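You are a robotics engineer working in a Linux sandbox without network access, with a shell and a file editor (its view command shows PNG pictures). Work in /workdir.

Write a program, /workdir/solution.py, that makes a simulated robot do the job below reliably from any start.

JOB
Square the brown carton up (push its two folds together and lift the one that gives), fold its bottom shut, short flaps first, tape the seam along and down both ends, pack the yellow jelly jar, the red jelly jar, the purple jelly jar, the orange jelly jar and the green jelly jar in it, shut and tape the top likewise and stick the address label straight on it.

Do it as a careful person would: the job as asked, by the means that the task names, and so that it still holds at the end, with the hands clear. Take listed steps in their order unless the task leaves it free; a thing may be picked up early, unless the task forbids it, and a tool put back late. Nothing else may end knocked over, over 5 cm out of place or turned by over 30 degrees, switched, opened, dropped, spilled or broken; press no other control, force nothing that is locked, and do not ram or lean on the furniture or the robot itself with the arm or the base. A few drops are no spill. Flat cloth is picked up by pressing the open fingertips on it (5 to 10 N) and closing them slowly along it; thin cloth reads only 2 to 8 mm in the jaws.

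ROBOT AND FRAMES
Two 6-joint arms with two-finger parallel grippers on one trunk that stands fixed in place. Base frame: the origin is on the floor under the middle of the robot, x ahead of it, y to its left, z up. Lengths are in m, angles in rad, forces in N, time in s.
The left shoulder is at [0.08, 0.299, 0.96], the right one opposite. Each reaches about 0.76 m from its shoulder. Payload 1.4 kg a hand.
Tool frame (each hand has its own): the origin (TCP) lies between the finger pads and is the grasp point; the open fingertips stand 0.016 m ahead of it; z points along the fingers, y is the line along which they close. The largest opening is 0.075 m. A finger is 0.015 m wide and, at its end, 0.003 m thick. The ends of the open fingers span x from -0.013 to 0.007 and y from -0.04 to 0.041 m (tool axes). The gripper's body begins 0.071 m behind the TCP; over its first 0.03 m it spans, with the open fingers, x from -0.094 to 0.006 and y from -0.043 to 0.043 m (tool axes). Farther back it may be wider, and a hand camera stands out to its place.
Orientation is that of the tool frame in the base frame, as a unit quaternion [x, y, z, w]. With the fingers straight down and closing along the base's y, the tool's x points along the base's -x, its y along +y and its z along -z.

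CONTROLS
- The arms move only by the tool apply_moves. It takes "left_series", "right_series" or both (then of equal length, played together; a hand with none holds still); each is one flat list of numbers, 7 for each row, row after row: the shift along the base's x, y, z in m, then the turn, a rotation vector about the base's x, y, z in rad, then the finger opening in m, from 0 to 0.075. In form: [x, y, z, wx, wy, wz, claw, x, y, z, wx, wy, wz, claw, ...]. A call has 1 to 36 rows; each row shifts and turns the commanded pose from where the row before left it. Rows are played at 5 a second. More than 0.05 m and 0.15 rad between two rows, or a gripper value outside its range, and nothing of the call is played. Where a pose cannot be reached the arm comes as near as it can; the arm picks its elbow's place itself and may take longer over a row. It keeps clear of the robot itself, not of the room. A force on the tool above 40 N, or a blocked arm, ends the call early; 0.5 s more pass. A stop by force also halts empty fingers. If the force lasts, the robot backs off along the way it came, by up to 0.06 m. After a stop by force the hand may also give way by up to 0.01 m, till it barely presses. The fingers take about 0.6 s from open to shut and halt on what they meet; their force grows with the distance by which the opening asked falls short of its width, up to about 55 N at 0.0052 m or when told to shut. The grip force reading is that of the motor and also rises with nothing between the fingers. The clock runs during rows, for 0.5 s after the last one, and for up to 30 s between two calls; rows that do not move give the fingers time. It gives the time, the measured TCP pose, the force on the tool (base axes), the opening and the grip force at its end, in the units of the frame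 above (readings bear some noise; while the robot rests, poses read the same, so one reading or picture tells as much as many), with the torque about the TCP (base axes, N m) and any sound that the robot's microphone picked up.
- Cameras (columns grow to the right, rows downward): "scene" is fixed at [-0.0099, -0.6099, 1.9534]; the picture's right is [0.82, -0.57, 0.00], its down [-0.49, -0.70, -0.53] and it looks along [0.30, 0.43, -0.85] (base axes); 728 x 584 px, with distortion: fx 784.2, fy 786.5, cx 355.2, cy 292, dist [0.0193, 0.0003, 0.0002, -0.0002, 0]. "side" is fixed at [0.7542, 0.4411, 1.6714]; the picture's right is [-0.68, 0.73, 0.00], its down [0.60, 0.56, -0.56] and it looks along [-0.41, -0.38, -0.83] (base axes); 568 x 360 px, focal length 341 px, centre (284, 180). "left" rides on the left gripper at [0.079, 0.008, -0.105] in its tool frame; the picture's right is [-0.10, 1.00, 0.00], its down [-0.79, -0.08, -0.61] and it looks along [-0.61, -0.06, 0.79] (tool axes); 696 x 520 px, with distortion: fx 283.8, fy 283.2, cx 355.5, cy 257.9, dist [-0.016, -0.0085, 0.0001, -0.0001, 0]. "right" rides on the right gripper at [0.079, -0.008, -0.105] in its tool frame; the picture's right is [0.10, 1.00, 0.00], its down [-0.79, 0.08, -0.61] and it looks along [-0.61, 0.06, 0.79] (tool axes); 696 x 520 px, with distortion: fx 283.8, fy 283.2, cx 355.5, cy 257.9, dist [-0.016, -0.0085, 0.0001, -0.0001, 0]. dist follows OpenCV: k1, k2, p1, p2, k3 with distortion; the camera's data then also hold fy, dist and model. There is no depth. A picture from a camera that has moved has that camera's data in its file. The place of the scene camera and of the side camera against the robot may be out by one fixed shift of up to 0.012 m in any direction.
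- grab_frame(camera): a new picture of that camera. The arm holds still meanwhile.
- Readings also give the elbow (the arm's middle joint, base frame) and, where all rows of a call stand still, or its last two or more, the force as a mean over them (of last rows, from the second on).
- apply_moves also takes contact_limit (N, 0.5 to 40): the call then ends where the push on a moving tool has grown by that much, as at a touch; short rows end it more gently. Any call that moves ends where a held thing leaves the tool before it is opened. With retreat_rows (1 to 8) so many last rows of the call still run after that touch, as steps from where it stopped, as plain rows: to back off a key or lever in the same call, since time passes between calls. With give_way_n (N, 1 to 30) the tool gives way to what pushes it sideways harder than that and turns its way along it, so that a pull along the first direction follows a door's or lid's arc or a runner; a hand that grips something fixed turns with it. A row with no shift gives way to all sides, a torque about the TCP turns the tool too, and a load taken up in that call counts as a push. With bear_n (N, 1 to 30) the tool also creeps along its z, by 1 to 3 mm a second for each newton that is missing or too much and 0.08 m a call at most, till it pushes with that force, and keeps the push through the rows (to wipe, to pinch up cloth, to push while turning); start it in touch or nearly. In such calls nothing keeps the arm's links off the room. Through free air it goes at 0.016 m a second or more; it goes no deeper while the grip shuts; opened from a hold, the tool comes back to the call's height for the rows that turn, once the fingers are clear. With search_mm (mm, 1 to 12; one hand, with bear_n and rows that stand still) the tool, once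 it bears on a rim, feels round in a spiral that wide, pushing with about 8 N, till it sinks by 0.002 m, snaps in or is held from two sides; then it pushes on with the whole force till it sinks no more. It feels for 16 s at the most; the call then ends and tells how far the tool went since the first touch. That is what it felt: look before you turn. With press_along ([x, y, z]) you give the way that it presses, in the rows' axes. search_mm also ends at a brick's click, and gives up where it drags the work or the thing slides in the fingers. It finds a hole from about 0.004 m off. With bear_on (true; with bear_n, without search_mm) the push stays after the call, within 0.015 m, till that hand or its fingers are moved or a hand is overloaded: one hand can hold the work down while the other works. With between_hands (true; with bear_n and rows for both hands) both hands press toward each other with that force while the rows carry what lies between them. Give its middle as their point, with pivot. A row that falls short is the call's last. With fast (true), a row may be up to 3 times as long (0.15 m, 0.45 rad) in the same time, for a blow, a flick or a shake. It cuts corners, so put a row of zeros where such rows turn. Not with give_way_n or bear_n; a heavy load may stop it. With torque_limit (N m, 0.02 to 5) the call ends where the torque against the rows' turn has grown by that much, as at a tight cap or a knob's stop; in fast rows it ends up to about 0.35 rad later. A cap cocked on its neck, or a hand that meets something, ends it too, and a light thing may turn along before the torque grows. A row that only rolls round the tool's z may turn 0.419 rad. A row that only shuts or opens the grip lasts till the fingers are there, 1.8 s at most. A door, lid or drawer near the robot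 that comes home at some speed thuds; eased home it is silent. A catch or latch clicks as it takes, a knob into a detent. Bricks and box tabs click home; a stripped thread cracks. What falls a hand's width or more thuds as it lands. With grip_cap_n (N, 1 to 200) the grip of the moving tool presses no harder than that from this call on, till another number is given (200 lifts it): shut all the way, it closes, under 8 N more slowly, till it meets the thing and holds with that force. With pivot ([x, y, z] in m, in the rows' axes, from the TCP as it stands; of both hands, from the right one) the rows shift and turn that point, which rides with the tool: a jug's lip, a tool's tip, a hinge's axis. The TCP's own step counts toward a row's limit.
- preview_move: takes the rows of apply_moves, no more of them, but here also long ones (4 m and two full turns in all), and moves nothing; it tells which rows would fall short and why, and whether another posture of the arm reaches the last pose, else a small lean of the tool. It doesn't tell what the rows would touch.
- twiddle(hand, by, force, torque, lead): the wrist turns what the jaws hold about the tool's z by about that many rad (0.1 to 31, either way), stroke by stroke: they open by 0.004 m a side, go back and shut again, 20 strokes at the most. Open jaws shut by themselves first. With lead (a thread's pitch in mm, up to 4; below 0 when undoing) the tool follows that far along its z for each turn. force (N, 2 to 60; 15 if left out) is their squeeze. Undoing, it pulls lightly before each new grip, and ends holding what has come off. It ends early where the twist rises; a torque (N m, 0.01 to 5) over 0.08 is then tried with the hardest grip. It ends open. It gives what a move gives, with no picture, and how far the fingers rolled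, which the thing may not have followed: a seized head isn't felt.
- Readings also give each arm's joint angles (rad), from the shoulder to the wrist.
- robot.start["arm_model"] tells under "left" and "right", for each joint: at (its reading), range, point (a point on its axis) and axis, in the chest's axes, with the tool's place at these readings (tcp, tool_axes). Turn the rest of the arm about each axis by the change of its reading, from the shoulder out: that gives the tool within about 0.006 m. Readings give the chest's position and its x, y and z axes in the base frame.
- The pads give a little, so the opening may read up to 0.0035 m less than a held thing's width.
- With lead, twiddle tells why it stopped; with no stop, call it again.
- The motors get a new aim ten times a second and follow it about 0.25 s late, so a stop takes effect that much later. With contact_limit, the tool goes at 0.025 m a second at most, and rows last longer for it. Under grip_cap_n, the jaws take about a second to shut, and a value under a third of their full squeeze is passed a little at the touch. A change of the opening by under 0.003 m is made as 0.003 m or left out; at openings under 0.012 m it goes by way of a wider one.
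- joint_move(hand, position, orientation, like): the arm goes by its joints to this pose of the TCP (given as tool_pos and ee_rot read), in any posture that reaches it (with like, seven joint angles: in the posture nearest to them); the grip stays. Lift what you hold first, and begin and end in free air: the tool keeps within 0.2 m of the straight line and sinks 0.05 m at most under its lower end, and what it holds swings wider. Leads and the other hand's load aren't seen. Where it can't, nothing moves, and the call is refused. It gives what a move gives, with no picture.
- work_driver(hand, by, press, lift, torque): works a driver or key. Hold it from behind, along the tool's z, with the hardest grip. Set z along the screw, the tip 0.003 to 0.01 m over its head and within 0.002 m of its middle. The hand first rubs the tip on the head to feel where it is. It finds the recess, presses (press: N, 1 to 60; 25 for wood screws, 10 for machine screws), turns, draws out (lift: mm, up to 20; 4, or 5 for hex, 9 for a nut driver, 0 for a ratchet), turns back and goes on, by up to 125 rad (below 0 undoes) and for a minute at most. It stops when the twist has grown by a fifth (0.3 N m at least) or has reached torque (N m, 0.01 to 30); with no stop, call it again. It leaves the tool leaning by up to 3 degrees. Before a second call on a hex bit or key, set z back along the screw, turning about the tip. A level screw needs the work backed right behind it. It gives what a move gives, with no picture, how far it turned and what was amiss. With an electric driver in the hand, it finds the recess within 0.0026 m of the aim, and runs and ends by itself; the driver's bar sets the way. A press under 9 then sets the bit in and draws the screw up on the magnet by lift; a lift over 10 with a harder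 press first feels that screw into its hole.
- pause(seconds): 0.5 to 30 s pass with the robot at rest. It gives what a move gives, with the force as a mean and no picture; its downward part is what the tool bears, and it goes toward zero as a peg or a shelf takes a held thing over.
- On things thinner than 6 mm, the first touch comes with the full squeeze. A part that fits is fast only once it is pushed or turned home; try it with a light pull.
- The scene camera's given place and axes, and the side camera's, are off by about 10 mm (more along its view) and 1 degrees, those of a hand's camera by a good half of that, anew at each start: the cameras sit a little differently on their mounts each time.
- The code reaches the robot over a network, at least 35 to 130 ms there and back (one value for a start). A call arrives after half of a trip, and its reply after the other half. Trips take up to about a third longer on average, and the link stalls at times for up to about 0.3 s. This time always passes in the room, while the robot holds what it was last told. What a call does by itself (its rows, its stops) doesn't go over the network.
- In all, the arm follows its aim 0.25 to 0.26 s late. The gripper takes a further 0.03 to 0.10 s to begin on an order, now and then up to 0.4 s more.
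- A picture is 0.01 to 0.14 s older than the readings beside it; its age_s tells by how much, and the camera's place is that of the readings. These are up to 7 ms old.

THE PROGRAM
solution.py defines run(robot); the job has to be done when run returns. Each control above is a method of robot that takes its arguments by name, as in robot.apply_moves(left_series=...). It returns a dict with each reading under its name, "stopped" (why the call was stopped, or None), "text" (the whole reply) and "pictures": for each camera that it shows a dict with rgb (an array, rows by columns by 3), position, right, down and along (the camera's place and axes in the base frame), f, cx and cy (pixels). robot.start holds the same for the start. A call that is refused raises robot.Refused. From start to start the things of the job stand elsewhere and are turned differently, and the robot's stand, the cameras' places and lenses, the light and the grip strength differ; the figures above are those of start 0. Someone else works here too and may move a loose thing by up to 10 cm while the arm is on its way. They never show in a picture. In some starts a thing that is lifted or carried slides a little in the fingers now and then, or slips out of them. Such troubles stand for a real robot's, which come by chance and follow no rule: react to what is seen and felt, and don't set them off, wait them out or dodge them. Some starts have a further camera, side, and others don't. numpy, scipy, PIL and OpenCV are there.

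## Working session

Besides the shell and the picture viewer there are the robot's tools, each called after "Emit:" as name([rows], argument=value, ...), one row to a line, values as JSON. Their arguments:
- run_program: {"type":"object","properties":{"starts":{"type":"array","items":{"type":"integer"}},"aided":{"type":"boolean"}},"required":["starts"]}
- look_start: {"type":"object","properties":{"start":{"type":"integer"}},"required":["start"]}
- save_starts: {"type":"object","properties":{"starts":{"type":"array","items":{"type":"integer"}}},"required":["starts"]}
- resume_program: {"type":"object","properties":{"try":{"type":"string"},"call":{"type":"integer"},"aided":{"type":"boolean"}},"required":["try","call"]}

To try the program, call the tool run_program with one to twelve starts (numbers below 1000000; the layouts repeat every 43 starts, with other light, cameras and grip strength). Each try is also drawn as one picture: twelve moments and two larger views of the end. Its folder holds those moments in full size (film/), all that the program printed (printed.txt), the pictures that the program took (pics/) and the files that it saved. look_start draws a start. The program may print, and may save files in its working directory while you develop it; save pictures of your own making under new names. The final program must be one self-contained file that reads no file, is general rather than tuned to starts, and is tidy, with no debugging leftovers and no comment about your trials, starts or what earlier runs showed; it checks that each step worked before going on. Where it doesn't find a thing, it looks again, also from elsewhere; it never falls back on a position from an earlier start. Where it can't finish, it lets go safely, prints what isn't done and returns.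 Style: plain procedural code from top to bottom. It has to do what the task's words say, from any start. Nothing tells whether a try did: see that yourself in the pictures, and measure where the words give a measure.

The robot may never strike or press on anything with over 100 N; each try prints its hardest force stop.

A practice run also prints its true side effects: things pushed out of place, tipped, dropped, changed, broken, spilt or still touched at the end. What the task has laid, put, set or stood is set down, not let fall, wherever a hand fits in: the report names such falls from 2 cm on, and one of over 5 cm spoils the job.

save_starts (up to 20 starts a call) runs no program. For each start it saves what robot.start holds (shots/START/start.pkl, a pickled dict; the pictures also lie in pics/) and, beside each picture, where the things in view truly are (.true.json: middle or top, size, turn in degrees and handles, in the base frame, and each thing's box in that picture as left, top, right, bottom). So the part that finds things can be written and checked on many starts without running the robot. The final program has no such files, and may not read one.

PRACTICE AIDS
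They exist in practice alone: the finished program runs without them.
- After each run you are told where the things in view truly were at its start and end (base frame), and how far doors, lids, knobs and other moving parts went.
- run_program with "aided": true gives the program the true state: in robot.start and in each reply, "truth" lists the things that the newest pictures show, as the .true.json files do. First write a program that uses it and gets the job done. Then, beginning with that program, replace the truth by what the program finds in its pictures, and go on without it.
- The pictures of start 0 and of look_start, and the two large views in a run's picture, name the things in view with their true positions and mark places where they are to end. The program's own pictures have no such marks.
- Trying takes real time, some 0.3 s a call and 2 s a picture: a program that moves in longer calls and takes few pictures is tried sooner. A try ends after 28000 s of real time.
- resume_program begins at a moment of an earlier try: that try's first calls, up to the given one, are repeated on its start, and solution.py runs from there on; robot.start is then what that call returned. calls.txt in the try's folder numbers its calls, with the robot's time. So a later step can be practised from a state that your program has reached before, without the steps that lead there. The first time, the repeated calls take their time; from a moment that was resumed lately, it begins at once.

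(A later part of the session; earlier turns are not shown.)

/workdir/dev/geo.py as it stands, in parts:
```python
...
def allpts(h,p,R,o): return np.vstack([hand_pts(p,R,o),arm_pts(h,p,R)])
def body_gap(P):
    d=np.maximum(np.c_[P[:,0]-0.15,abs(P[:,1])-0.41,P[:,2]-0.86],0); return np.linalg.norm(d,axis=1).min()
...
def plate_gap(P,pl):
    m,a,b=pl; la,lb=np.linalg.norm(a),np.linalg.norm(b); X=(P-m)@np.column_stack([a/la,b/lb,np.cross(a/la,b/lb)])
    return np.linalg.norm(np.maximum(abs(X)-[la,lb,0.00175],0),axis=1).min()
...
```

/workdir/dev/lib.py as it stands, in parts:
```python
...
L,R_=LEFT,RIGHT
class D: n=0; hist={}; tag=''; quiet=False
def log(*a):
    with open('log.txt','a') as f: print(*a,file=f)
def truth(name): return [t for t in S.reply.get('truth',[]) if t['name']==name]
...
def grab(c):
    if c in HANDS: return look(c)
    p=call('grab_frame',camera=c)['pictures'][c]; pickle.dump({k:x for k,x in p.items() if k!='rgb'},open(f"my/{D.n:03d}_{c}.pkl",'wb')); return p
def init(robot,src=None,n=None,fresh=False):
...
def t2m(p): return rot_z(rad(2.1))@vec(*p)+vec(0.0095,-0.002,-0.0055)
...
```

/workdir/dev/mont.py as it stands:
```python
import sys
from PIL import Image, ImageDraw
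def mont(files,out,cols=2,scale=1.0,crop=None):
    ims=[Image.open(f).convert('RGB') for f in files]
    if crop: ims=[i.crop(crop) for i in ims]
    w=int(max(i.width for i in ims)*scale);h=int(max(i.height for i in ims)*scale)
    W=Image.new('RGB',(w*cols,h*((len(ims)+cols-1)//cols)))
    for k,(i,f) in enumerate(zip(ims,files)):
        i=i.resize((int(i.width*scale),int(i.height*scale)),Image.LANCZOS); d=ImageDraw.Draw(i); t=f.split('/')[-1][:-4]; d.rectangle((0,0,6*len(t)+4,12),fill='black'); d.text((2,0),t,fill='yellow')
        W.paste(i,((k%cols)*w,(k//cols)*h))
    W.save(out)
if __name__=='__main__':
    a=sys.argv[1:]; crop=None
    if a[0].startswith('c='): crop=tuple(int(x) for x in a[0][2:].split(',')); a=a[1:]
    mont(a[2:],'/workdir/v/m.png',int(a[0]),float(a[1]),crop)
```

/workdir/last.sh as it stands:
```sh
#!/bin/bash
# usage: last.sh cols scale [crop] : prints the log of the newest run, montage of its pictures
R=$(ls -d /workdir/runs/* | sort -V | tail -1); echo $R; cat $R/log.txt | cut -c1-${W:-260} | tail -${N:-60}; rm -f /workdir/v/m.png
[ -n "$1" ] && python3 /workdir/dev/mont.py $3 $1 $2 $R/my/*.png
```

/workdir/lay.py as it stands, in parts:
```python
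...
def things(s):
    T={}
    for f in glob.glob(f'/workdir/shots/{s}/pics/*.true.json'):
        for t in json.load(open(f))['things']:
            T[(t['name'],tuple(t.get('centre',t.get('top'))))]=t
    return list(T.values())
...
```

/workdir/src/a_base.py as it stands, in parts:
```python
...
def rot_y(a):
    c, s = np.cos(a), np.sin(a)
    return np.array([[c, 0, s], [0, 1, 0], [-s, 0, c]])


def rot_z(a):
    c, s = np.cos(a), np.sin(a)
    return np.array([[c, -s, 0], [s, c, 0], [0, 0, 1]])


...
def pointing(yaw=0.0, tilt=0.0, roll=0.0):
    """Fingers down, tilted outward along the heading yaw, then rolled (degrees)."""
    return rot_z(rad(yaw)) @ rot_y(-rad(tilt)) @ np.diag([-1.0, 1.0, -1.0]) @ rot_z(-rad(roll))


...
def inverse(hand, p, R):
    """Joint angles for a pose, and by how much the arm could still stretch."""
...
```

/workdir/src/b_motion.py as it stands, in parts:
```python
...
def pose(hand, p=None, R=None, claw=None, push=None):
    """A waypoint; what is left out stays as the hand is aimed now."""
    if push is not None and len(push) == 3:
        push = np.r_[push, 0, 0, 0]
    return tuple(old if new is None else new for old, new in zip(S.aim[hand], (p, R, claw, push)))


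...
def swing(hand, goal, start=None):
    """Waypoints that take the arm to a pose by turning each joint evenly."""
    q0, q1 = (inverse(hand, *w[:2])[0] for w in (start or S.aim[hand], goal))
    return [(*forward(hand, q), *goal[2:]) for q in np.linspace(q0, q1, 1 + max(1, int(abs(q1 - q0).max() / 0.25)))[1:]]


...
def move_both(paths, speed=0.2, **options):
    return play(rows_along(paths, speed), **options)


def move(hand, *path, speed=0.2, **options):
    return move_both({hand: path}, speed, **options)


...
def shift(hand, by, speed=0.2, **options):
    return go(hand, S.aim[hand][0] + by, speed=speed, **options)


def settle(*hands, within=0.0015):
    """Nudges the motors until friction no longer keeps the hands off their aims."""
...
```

```bash
cd /workdir && W=190 ./last.sh 3 0.7
```

```text
/workdir/runs/096_start17
grip [-0.197  0.021  0.001] [ 0.188  0.349 -0.236] 0.0218
([0.489, -0.312, 0.769], 5.0, 0, [[0.397, -0.337, 0.769]])
  frame [-0.009 -0.038 -0.   ] -105.0
#189 [315] L[0.462 0.245 0.925] e[2 2 2] r1 F[0 1 2] o0 g43 R[0.386 -0.084 0.922] e[1 -1 -2] r1 F[1 0 0] o0 g31 C[0.354 0.086 0.866] y-105 t90 bb:90 fb:90 lb:90 lt:-1 lw:89 rb:90 rt:1 rw:89
#190 [317] L[0.465 0.229 0.886] e[9 6 23] r5 F[-4 2 11] o0 g43 R[0.389 -0.066 0.863] e[0 -3 -1] r0 F[-1 -1 3] o0 g30 C[0.354 0.086 0.866] y-105 t90 bb:90 fb:90 lb:90 lt:-1 lw:89 rb:90 rt:1 r
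#191 [318] settle L[0.466 0.229 0.885] e[11 6 21] r5 F[-7 3 20] o0 g43 R[0.39 -0.063 0.865] e[0 0 0] r0 F[0 -1 1] o0 g30 C[0.354 0.086 0.866] y-105 t90 bb:90 fb:90 lb:90 lt:-1 lw:89 rb:90 rt
#192 [319] settle L[0.466 0.228 0.885] e[11 6 21] r5 F[-9 4 26] o0 g43 C[0.354 0.086 0.866] y-105 t90 bb:90 fb:90 lb:90 lt:-1 lw:89 rb:90 rt:1 rw:89
#193 [320] settle L[0.466 0.228 0.882] e[10 5 18] r5 F[-9 5 28] o0 g43 C[0.354 0.086 0.866] y-105 t90 bb:90 fb:90 lb:90 lt:-1 lw:89 rb:90 rt:1 rw:89
#194 [321] settle L[0.464 0.226 0.881] e[9 4 18] r6 F[-7 4 26] o0 g43 C[0.354 0.086 0.866] y-105 t90 bb:90 fb:90 lb:90 lt:-1 lw:89 rb:90 rt:1 rw:89
#195 [323] L[0.436 0.198 0.834] e[-15 -5 -30] r5 F[2 8 3] o0 g43 R[0.397 -0.049 0.868] e[2 -5 3] r2 F[-2 -8 1] o0 g31 C[0.353 0.076 0.867] y-103 t90 bb:90 fb:90 lb:90 lt:-1 lw:89 rb:90 rt:1 
#197 [325] L[0.414 0.192 0.85 ] e[-37 -11 -67] r16 F[2 7 -7] o0 g43 R[0.406 -0.04 0.95 ] e[11 4 33] r7 F[0 -7 -1] o0 g31 C[0.346 0.075 0.921] y-96 t95 bb:90 fb:90 lb:90 lt:-1 lw:89 rb:90 rt:
#198 [328] L[0.407 0.125 0.888] e[-48 -1 -57] r14 F[-1 8 -1] o0 g43 R[0.422 -0.12 0.955] e[10 3 10] r4 F[0 -6 2] o0 g30 C[0.371 0.008 0.974] y-95 t135 bb:90 fb:90 lb:90 lt:-1 lw:89 rb:90 rt:
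#200 [332] L[0.393 0.124 0.858] e[-44 -3 -38] r13 F[-5 6 -1] o0 g43 R[0.439 -0.12 0.901] e[1 7 4] r1 F[-4 -6 0] o0 g30 C[0.432 0.0 0.926] y-85 t169 bb:90 fb:90 ft:1 lb:90 lt:-1 lw:89 rb:90 r
#202 [335] L[0.385 0.123 0.809] e[-52 -4 -15] r14 F[-1 7 4] o0 g44 R[0.446 -0.123 0.835] e[8 4 10] r3 F[-2 -8 2] o0 g30 C[0.425 -0.007 0.895] y-81 t180 bb:90 bw:91 fb:90 lb:90 lt:-1 lw:89 rb
#203 [338] L[0.401 0.157 0.875] e[-36 -10 -31] r12 F[-2 0 -2] o0 g43 R[0.438 -0.163 0.902] e[0 4 -5] r0 F[-1 1 -1] o0 g30 C[0.425 -0.008 0.895] y-81 t180 bb:90 fb:90 ft:1 lb:90 lt:-1 lw:89 r
```

View /workdir/v/m.png

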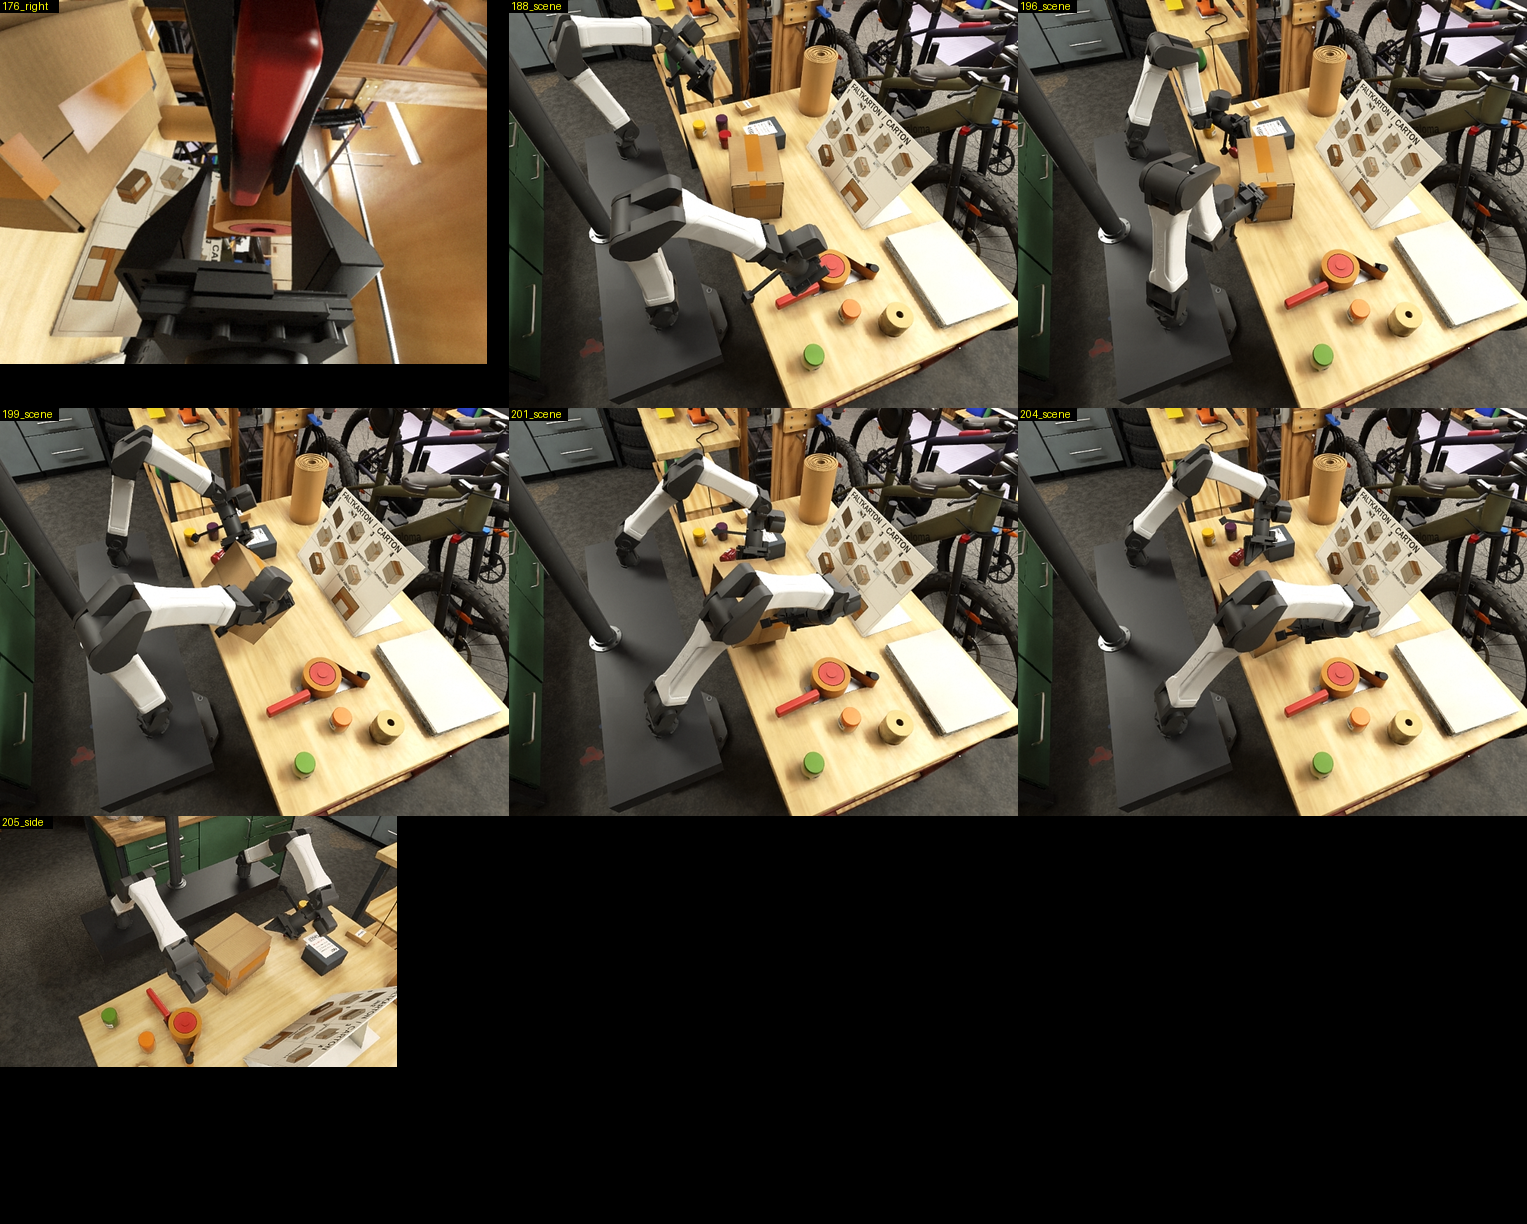

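```bash
cd /workdir
cat > solution.py <<'E'
import sys; sys.path.insert(0,'/workdir/dev')
from lib import *
@main
def run(robot):
    init(robot,'096',205); D.quiet=False; S.trim={h:np.zeros(6) for h in HANDS}
    move_both({h:[pose(h,S.aim[h][0]+vec(-0.03,SIDE[h]*0.03,0.08))] for h in HANDS})
    move_both({L:swing(L,pose(L,vec(0.36,0.28,1.02),pointing(-40,35,0),0.075)),R_:swing(R_,pose(R_,vec(0.33,-0.27,1.0),pointing(40,50,60),0.05))})
    A=rot_z(rad(-81+2.1+90)); c=t2m((0.425,-0.008,0.895))
    G=pointing(40,90,90); a0=15; R=A@rot_y(rad(a0))@G; p=c+A@vec(-0.105,-0.03,0)
    move(R_,*swing(R_,pose(R_,p-R[:,2]*0.07,R,0.05))); go(R_,p,speed=0.08); settle(R_); grab(R_)
    move(R_,pose(R_,p+vec(0,0,0.005),claw=0.0),pose(R_,p+vec(0,0,0.015),claw=0.0),speed=0.03); grab('side')
    B=rot_z(rad(-36)); goal=vec(0.44,0.03,T)+B@vec(0.077,-0.03,0.159)
    path=[pose(R_,vec(x,-0.04,T+z),rot_z(rad(yaw))@rot_y(rad(a))@G) for a,x,z,yaw in ((25,0.36,0.23,5),(45,0.40,0.25,-8),(70,0.44,0.24,-22))]
    move(R_,*path,pose(R_,goal+EZ*0.04,B@rot_y(rad(90))@G),speed=0.1); grab('side')
    go(R_,goal+EZ*0.01); settle(R_); go(R_,goal-EZ*0.002,speed=0.03); move(R_,*[pose(R_,claw=0.03)]*3); shift(R_,-S.aim[R_][1][:,2]*0.07,speed=0.08)
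    grab('side'); grab('scene'); grab(L); log(truth('brown carton'),truth('brown carton inside'),truth('address label'))
E
python3 dev/dry.py
```

```text
  !reserve left -0.0 [-0.01  0.61  1.17  1.54 -0.74 -0.02]
  !reserve right -0.17 [-0.03  0.68  1.09  1.71  0.67  0.06]
  !reserve left -0.0 [-0.01  0.61  1.17  1.54 -0.74 -0.02]
  !reserve right -0.17 [-0.03  0.68  1.09  1.71  0.67  0.06]
Traceback (most recent call last):
  File "/workdir/dev/lib.py", line 74, in run
    try: f(robot)
         ~^^^^^^^
  File "<string>", line 6, in run
  File "/workdir/src/b_motion.py", line 150, in move_both
    return play(rows_along(paths, speed), **options)
  File "/workdir/dev/lib.py", line 40, in play
    if reserve(h,*m[:2])<-0.08: raise Trouble('reach')
                                ^^^^^^^^^^^^^^^^^^^^^^
lib.Trouble: reach


dry: calls 205 time 0
```

```bash
cd /workdir && sed -i 's/move_both({h:\[pose(h,S.aim\[h\]\[0\]+vec(-0.03,SIDE\[h\]\*0.03,0.08))\] for h in HANDS})/move_both({h:[pose(h,S.aim[h][0]+vec(-0.02,SIDE[h]*0.03,0.08),rot_y(-0.4)@S.aim[h][1])] for h in HANDS})/' solution.py && python3 dev/dry.py
```

```text
  !reserve right -0.15 [ 0.76  0.35  3.19 -1.69  0.09 -1.36]
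#206 [1] L[0.417 0.195 0.985] e[0 -2 -2] r1 F[0 0 1] o0 g0 R[0.418 -0.196 0.987] e[0 1 0] r0 F[1 0 0] o0 g0 heard:rip 
#207 [6] L[0.36 0.279 1.02 ] e[0 -1 0] r0 F[0 0 1] o75 g0 R[0.33 -0.269 1. ] e[0 1 0] r0 F[1 0 0] o50 g0 heard:rip 
  !reserve right -0.15 [ 0.76  0.35  3.19 -1.69  0.09 -1.36]
Traceback (most recent call last):
  File "/workdir/dev/lib.py", line 74, in run
    try: f(robot)
         ~^^^^^^^
  File "<string>", line 10, in run
  File "/workdir/src/b_motion.py", line 154, in move
    return move_both({hand: path}, speed, **options)
  File "/workdir/src/b_motion.py", line 150, in move_both
    return play(rows_along(paths, speed), **options)
  File "/workdir/dev/lib.py", line 40, in play
    if reserve(h,*m[:2])<-0.08: raise Trouble('reach')
                                ^^^^^^^^^^^^^^^^^^^^^^
lib.Trouble: reach


dry: calls 207 time 6
```

```bash
cd /workdir && cat > dev/search5.py <<'E'
import sys; sys.path.insert(0,'/workdir/dev')
from geo import *
S.errors={h:np.zeros(12) for h in HANDS}
def res(h,p,R):
    q,st=inverse(h,p,R); return min((q-JOINT_LOW).min(),(JOINT_HIGH-q).min(),8*st-0.1)
h=R_; B=rot_z(rad(-36))
for waz in (-10,0,10):
  out=[]
  for psi in (30,40,50,60):
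    for roll in (90,-90):
      for a0 in (0,10,20):
        for y in (-0.06,-0.03,0,0.03,0.06):
            A=rot_z(rad(waz)); c=vec(0.435,0,T+0.155); G=pointing(psi,90,roll); R=A@rot_y(rad(a0))@G; p=c+A@vec(-0.108,y,0)
            goal=vec(0.44,0.03,T)+B@vec(0.077,y,0.159); Rg=B@rot_y(rad(90))@G
            m=[res(h,p,R),res(h,p-R[:,2]*0.045,R),res(h,goal,Rg),res(h,goal+EZ*0.03,Rg)]
            if min(m)<0: continue
            P=allpts(h,p,R,0.04); short=min(plate_gap(P,(c+A@vec(-0.085,s*0.112,-0.078),A@vec(0.038,0,0),EZ*0.072)) for s in(-1,1))
            out.append((round(min(min(m),short*12,body_gap(P)*8),2),psi,roll,a0,y,*np.round(m,2),round(short,3),round(body_gap(P),3)))
  print(waz,*[tuple(map(float,o)) for o in sorted(out)[::-1][:6]],sep='\n  ')
E
python3 dev/search5.py
```

```text
-10
  (0.39, 30.0, 90.0, 20.0, -0.03, 0.48, 0.39, 0.55, 0.45, 0.043, 0.053)
  (0.27, 30.0, 90.0, 20.0, -0.06, 0.36, 0.27, 0.75, 0.64, 0.031, 0.052)
  (0.26, 30.0, 90.0, 20.0, 0.0, 0.61, 0.51, 0.35, 0.26, 0.028, 0.055)
  (0.23, 40.0, 90.0, 20.0, -0.03, 0.36, 0.23, 0.86, 0.77, 0.033, 0.051)
  (0.22, 30.0, 90.0, 10.0, 0.0, 0.27, 0.28, 0.35, 0.26, 0.027, 0.028)
  (0.18, 30.0, 90.0, 10.0, -0.03, 0.18, 0.2, 0.55, 0.45, 0.041, 0.027)
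0
  (0.26, 30.0, 90.0, 20.0, 0.0, 0.42, 0.29, 0.35, 0.26, 0.028, 0.056)
  (0.18, 30.0, 90.0, 20.0, -0.03, 0.31, 0.18, 0.55, 0.45, 0.043, 0.056)
  (0.17, 40.0, 90.0, 20.0, 0.06, 0.43, 0.39, 0.25, 0.17, 0.019, 0.056)
  (0.15, 40.0, 90.0, 20.0, 0.0, 0.29, 0.17, 0.67, 0.57, 0.013, 0.056)
  (0.07, 30.0, 90.0, 20.0, -0.06, 0.2, 0.07, 0.75, 0.64, 0.031, 0.056)
  (0.06, 40.0, 90.0, 20.0, -0.03, 0.21, 0.06, 0.86, 0.77, 0.033, 0.056)
10
  (0.17, 40.0, 90.0, 20.0, 0.06, 0.31, 0.22, 0.25, 0.17, 0.019, 0.05)
  (0.12, 30.0, 90.0, 20.0, 0.0, 0.27, 0.12, 0.35, 0.26, 0.028, 0.061)
  (0.06, 30.0, 90.0, 20.0, 0.03, 0.37, 0.22, 0.14, 0.06, 0.018, 0.056)
  (0.04, 50.0, 90.0, 20.0, 0.06, 0.19, 0.14, 0.56, 0.49, 0.003, 0.051)
  (0.04, 40.0, 90.0, 20.0, 0.0, 0.19, 0.04, 0.67, 0.57, 0.013, 0.059)
  (0.03, 30.0, 90.0, 20.0, -0.03, 0.18, 0.03, 0.55, 0.45, 0.043, 0.063)
```

```bash
cd /workdir && sed -i 's/G=pointing(40,90,90); a0=15; R=A@rot_y(rad(a0))@G; p=c+A@vec(-0.105,-0.03,0)/G=pointing(30,90,90); a0=22; R=A@rot_y(rad(a0))@G; p=c+A@vec(-0.108,-0.015,0)/; s/p-R\[:,2\]\*0.07/p-R[:,2]*0.045/; s/vec(0.077,-0.03,0.159)/vec(0.077,-0.015,0.159)/; s/(25,0.36/(30,0.36/; s/go(R_,goal+EZ\*0.01)/go(R_,goal+EZ*0.015)/; s/shift(R_,-S.aim\[R_\]\[1\]\[:,2\]\*0.07/shift(R_,-S.aim[R_][1][:,2]*0.05/' solution.py && python3 dev/dry.py
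```

```text
dry: calls 221 time 19
```

Emit:
resume_program(try="runs/096_start17", call=205, aided=true)

```text
start 17: the program ran to its end; ended at 368 s after 21 calls; force stops 0; side effects: none; picture: runs/097_start17/film.png
truly, at the start (base frame, m): brown carton middle [0.445, 0.085, 0.742], turned -90.0 degrees; jelly jar middle [0.331, 0.439, 0.772], turned 65.0 degrees; brown carton inside top [0.4, 0.085, 0.818], turned -90.0 degrees; jelly jar middle [0.409, 0.342, 0.772], turned -115.0 degrees; jelly jar middle [0.426, 0.441, 0.772], turned -154.0 degrees; jelly jar middle [0.51, -0.43, 0.772], turned -110.0 degrees; jelly jar middle [0.369, -0.496, 0.772], turned 27.0 degrees; address label middle [0.54, 0.305, 0.815], turned -90.0 degrees; red tape gun middle [0.489, -0.303, 0.769], turned 5.0 degrees; parcel twine middle [0.61, -0.49, 0.778], turned -90.0 degrees; brown carton right bottom flap middle [0.36, -0.1, 0.744], turned to -0.0 degrees (shut 90.0, open 0.0); gift tag box middle [0.57, 0.535, 0.755], turned -82.0 degrees; brown carton right wall middle [0.445, -0.1, 0.744], turned to 2.0 degrees (shut 90.0, open 0.0); brown carton back bottom flap middle [0.356, -0.065, 0.751], turned to 0.0 degrees (shut 90.0, open 0.0); brown carton back wall middle [0.445, -0.065, 0.751], turned to 178.0 degrees (shut 90.0, open 0.0); label feeder middle [0.566, 0.305, 0.777], turned -90.0 degrees
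truly, at the end (base frame, m): brown carton middle [0.427, 0.069, 0.895], turned -93.0 degrees; jelly jar middle [0.331, 0.439, 0.772], turned 65.0 degrees; brown carton inside top [0.472, 0.067, 0.819], turned -93.0 degrees; jelly jar middle [0.411, 0.297, 0.765], turned 122.0 degrees; jelly jar middle [0.426, 0.441, 0.772], turned -154.0 degrees; jelly jar middle [0.51, -0.43, 0.772], turned -110.0 degrees; jelly jar middle [0.369, -0.496, 0.772], turned 27.0 degrees; address label middle [0.54, 0.305, 0.815], turned -90.0 degrees; brown carton right wall middle [0.421, -0.044, 0.819], turned to 89.0 degrees (shut 90.0, open 0.0); brown carton right bottom flap middle [0.47, -0.008, 0.818], turned to 89.8 degrees (shut 90.0, open 0.0); brown carton front bottom flap middle [0.478, 0.067, 0.857], turned to 90.1 degrees (shut 90.0, open 0.0); brown carton right top flap middle [0.336, -0.038, 0.819], turned to 1.2 degrees (shut 90.0, open 0.0); brown carton front top flap middle [0.338, 0.074, 0.894], turned to 1.5 degrees (shut 90.0, open 0.0); brown carton back bottom flap middle [0.478, 0.064, 0.78], turned to 90.0 degrees (shut 90.0, open 0.0); brown carton back wall middle [0.427, 0.067, 0.742], turned to 91.0 degrees (shut 90.0, open 0.0); brown carton left top flap middle [0.348, 0.185, 0.818], turned to -1.2 degrees (shut 90.0, open 0.0)
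truly, parts that move: brown carton right bottom flap turns from 90 (shut) to 0 (open) degrees: -0 at the start, -0 to 89.9 on the way, 89.8 at the end; brown carton right wall turns from 90 (shut) to 0 (open) degrees: 2 at the start, 2 to 89.1 on the way, 89 at the end; brown carton back bottom flap turns from 90 (shut) to 0 (open) degrees: 0 at the start, 0 to 90.1 on the way, 90 at the end; brown carton back wall turns from 90 (shut) to 0 (open) degrees: 178 at the start, 90.9 to 178 on the way, 91 at the end; brown carton front bottom flap turns from 90 (shut) to 0 (open) degrees: 90.2 at the start, 90.1 to 90.2 on the way, 90.1 at the end; brown carton left bottom flap turns from 90 (shut) to 0 (open) degrees: 89.9 at the start, 89.8 to 89.9 on the way, 89.8 at the end; brown carton right top flap turns from 90 (shut) to 0 (open) degrees: 1.3 at the start, 1.2 to 1.3 on the way, 1.2 at the end; brown carton front top flap turns from 90 (shut) to 0 (open) degrees: 0.9 at the start, 0.9 to 11.1 on the way, 1.5 at the end
```

```bash
cd /workdir && W=190 ./last.sh 3 0.7; tail -1 runs/097*/log.txt | cut -c1-900
```

```text
/workdir/runs/097_start17
#206 [341] L[0.418 0.196 0.983] e[1 -1 -3] r1 F[4 2 2] o0 g43 R[0.419 -0.195 0.984] e[1 2 -2] r0 F[5 -1 1] o0 g31 C[0.425 -0.008 0.895] y-81 t180 bb:90 fb:90 ft:1 rb:90 rt:1 rw:89
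#207 [345] L[0.361 0.28 1.02 ] e[1 0 0] r1 F[1 0 0] o75 g0 R[0.331 -0.268 0.999] e[1 2 -1] r0 F[0 1 0] o50 g0 C[0.425 -0.008 0.895] y-81 t180 bt:0 fb:90 ft:1 rb:90 rt:1 rw:89
#208 [348] R[0.307 -0.058 0.916] e[7 1 12] r3 F[2 -1 4] o50 g0 C[0.397 0.033 0.899] y-93 t175 bb:90 bt:5 bw:91 fb:90 ft:2 rb:90 rt:1 rw:89
#209 [350] R[0.337 -0.026 0.915] e[5 4 25] r6 F[-2 -3 5] o50 g0 C[0.429 0.064 0.897] y-94 t178 bb:90 bt:2 bw:91 fb:90 ft:7 rb:90 rt:1 rw:89
#210 [351] settle R[0.338 -0.025 0.912] e[6 5 22] r5 F[-3 -3 8] o50 g0 C[0.429 0.065 0.897] y-94 t178 bb:90 bt:2 bw:91 fb:90 ft:10 rb:90 rt:1 rw:89
#211 [352] settle R[0.338 -0.025 0.912] e[7 5 22] r5 F[-3 -2 9] o50 g0 C[0.43 0.065 0.897] y-94 t178 bb:90 bt:2 bw:91 fb:90 ft:10 rb:90 rt:1 rw:89
#212 [353] settle R[0.337 -0.025 0.911] e[6 5 22] r5 F[-3 -2 9] o49 g0 C[0.43 0.066 0.897] y-94 t178 bb:90 bt:2 bw:91 fb:90 ft:10 rb:90 rt:1 rw:89
#213 [354] settle R[0.336 -0.023 0.909] e[5 7 19] r6 F[-3 -4 9] o49 g0 C[0.426 0.069 0.899] y-93 t175 bb:90 bt:5 bw:91 fb:90 ft:11 rb:90 rt:1 rw:89
#215 [356] R[0.325 -0.027 0.89 ] e[-7 3 -15] r4 F[2 0 0] o0 g40 C[0.422 0.068 0.901] y-92 t175 bb:90 bt:5 bw:91 fb:90 ft:6 lt:-1 rb:90 rt:1 rw:89
#217 [360] R[0.465 -0.031 0.908] e[-28 -4 -25] r8 F[-6 -3 -1] o0 g40 C[0.432 0.067 0.895] y-90 t180 bb:90 bw:91 fb:90 ft:2 lb:90 rb:90 rt:1 rw:89
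#219 [361] R[0.471 -0.029 0.907] e[-23 -2 -2] r6 F[2 -1 10] o0 g40 C[0.437 0.067 0.897] y-90 t178 bb:90 bw:91 fb:90 ft:2 lb:90 rb:90 rt:1 rw:89
#220 [362] settle R[0.493 -0.028 0.908] e[0 -1 -1] r1 F[0 -1 7] o0 g40 C[0.463 0.067 0.902] y-90 t169 bb:90 bw:91 fb:90 ft:2 lt:-1 rb:90 rt:1 rw:89
#221 [364] R[0.51 -0.026 0.904] e[16 1 13] r4 F[2 -2 7] o0 g40 C[0.473 0.067 0.903] y-91 t166 bb:90 bw:91 fb:90 ft:2 lt:-1 rb:90 rt:1 rw:89
#222 [365] R[0.511 -0.027 0.905] e[18 0 14] r5 F[0 -3 8] o30 g0 C[0.463 0.077 0.902] y-91 t168 bb:90 bw:91 fb:90 ft:2 lt:-1 rb:90 rt:1 rw:89
#223 [367] R[0.467 -0.046 0.905] e[-11 1 -30] r4 F[-5 -2 -2] o30 g0 C[0.427 0.069 0.895] y-93 t180 bb:90 bw:91 fb:90 ft:2 lb:90 rb:90 rt:1 rw:89
[{'name': 'brown carton', 'centre': [0.427, 0.069, 0.895], 'size': [0.22, 0.101, 0.004], 'yaw': -93.0, 'tilt': 180, 'foot_top_z': [0.894, 0.897]}] [{'name': 'brown carton inside', 'top': [0.
[{'name': 'brown carton', 'centre': [0.427, 0.069, 0.895], 'size': [0.22, 0.101, 0.004], 'yaw': -93.0, 'tilt': 180, 'foot_top_z': [0.894, 0.897]}] [{'name': 'brown carton inside', 'top': [0.472, 0.067, 0.819], 'size': [0.208, 0.138], 'yaw': -93.0}] [{'name': 'address label', 'centre': [0.54, 0.305, 0.815], 'size': [0.076, 0.114, 0.0], 'yaw': -90.0, 'tilt': 0, 'foot_top_z': [0.814, 0.816]}]
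```

View /workdir/v/m.png

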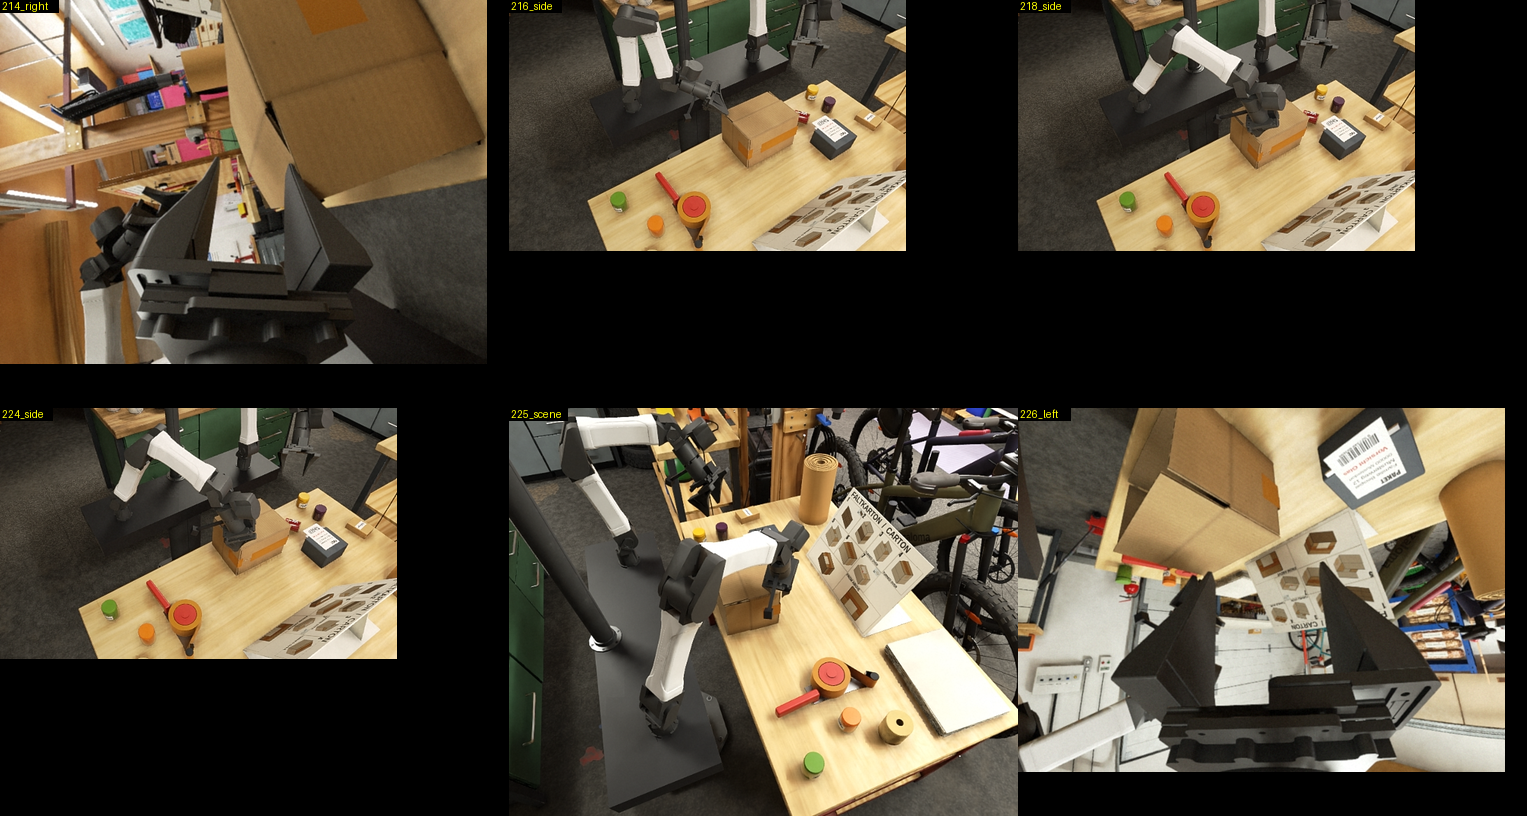

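```bash
cd /workdir
cat lay.py; python3 - <<'E'
import sys; sys.path.insert(0,'/workdir')
from lay import things
import numpy as np
for t in things(17).items() if isinstance(things(17),dict) else things(17): print(str(t)[:230])
E
```

```text
import json,glob,pickle,numpy as np
def things(s):
    T={}
    for f in glob.glob(f'/workdir/shots/{s}/pics/*.true.json'):
        for t in json.load(open(f))['things']:
            T[(t['name'],tuple(t.get('centre',t.get('top'))))]=t
    return list(T.values())
if __name__=='__main__':
  names=set()
  for s in range(43):
    T=things(s)
    d=pickle.load(open(f'shots/{s}/start.pkl','rb'))
    g=lambda n:[t for t in T if t['name']==n]
    f=lambda n:' '.join('(%.2f,%.2f,%d)'%(*(t.get('centre') or t.get('top'))[:2],t['yaw']) for t in g(n))
    names|={t['name'] for t in T}
    print(s,'C',f('brown carton') or 'i'+f('brown carton inside'),'G',f('red tape gun'),'L',f('address label'),'J',' '.join('(%.2f,%.2f)'%tuple(t['centre'][:2]) for t in g('jelly jar')),'S' if 'side' in d['pictures'] else '-', d['pictures']['scene']['position'].round(1), 'z',g('jelly jar')[0]['foot_top_z'][0])
  print(names)
{'name': 'brown carton', 'centre': [0.445, 0.085, 0.742], 'size': [0.22, 0.101, 0.004], 'yaw': -90.0, 'tilt': 0, 'foot_top_z': [0.74, 0.743], 'box': [69, 283, 190, 321]}
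{'name': 'jelly jar', 'centre': [0.331, 0.439, 0.772], 'size': [0.05, 0.05, 0.065], 'yaw': 65.0, 'tilt': 0, 'foot_top_z': [0.74, 0.805], 'box': [283, 210, 328, 270]}
{'name': 'brown carton inside', 'top': [0.4, 0.085, 0.818], 'size': [0.208, 0.138], 'yaw': -90.0}
{'name': 'jelly jar', 'centre': [0.409, 0.342, 0.772], 'size': [0.05, 0.05, 0.065], 'yaw': -115.0, 'tilt': 0, 'foot_top_z': [0.74, 0.805]}
{'name': 'jelly jar', 'centre': [0.426, 0.441, 0.772], 'size': [0.05, 0.05, 0.065], 'yaw': -154.0, 'tilt': 0, 'foot_top_z': [0.74, 0.805], 'box': [305, 268, 342, 321]}
{'name': 'jelly jar', 'centre': [0.51, -0.43, 0.772], 'size': [0.05, 0.05, 0.065], 'yaw': -110.0, 'tilt': 0, 'foot_top_z': [0.74, 0.805]}
{'name': 'jelly jar', 'centre': [0.369, -0.496, 0.772], 'size': [0.05, 0.05, 0.065], 'yaw': 27.0, 'tilt': 0, 'foot_top_z': [0.74, 0.805]}
{'name': 'address label', 'centre': [0.54, 0.305, 0.815], 'size': [0.076, 0.114, 0.0], 'yaw': -90.0, 'tilt': 0, 'foot_top_z': [0.814, 0.816], 'box': [281, 381, 287, 390]}
{'name': 'red tape gun', 'centre': [0.489, -0.303, 0.769], 'size': [0.307, 0.125, 0.058], 'yaw': 5.0, 'tilt': 0, 'foot_top_z': [0.74, 0.798], 'handles': [[0.397, -0.328, 0.769]], 'box': [-34, 341, 12, 416]}
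{'name': 'parcel twine', 'centre': [0.61, -0.49, 0.778], 'size': [0.068, 0.068, 0.075], 'yaw': -90.0, 'tilt': 0, 'foot_top_z': [0.74, 0.815]}
{'name': 'brown carton right bottom flap', 'centre': [0.36, -0.1, 0.744], 'handles': [[0.33, -0.076, 0.744]], 'moves': 'turns', 'axis': [0.0, 1.0, -0.03], 'pivot': [0.398, -0.1, 0.744], 'now': -0.0, 'shut_open': [90.0, 0.0]}
{'name': 'gift tag box', 'centre': [0.57, 0.535, 0.755], 'size': [0.06, 0.09, 0.03], 'yaw': -82.0, 'tilt': 0, 'foot_top_z': [0.74, 0.77], 'box': [370, 312, 414, 362]}
{'name': 'brown carton right wall', 'centre': [0.445, -0.1, 0.744], 'moves': 'turns', 'axis': [-1.0, 0.0, 0.0], 'pivot': [0.445, -0.025, 0.743], 'now': 2.0, 'shut_open': [90.0, 0.0]}
{'name': 'brown carton back bottom flap', 'centre': [0.356, -0.065, 0.751], 'handles': [[0.326, -0.101, 0.751]], 'moves': 'turns', 'axis': [0.0, -1.0, 0.0], 'pivot': [0.394, -0.065, 0.751], 'now': 0.0, 'shut_open': [90.0, 0.0], 'b
{'name': 'brown carton back wall', 'centre': [0.445, -0.065, 0.751], 'moves': 'turns', 'axis': [-1.0, 0.0, 0.0], 'pivot': [0.445, -0.175, 0.749], 'now': 178.0, 'shut_open': [90.0, 0.0], 'box': [-36, 296, 113, 353]}
{'name': 'label feeder', 'centre': [0.566, 0.305, 0.777], 'size': [0.12, 0.118, 0.075], 'yaw': -90.0, 'tilt': 0, 'foot_top_z': [0.74, 0.815], 'box': [281, 323, 307, 396]}
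```

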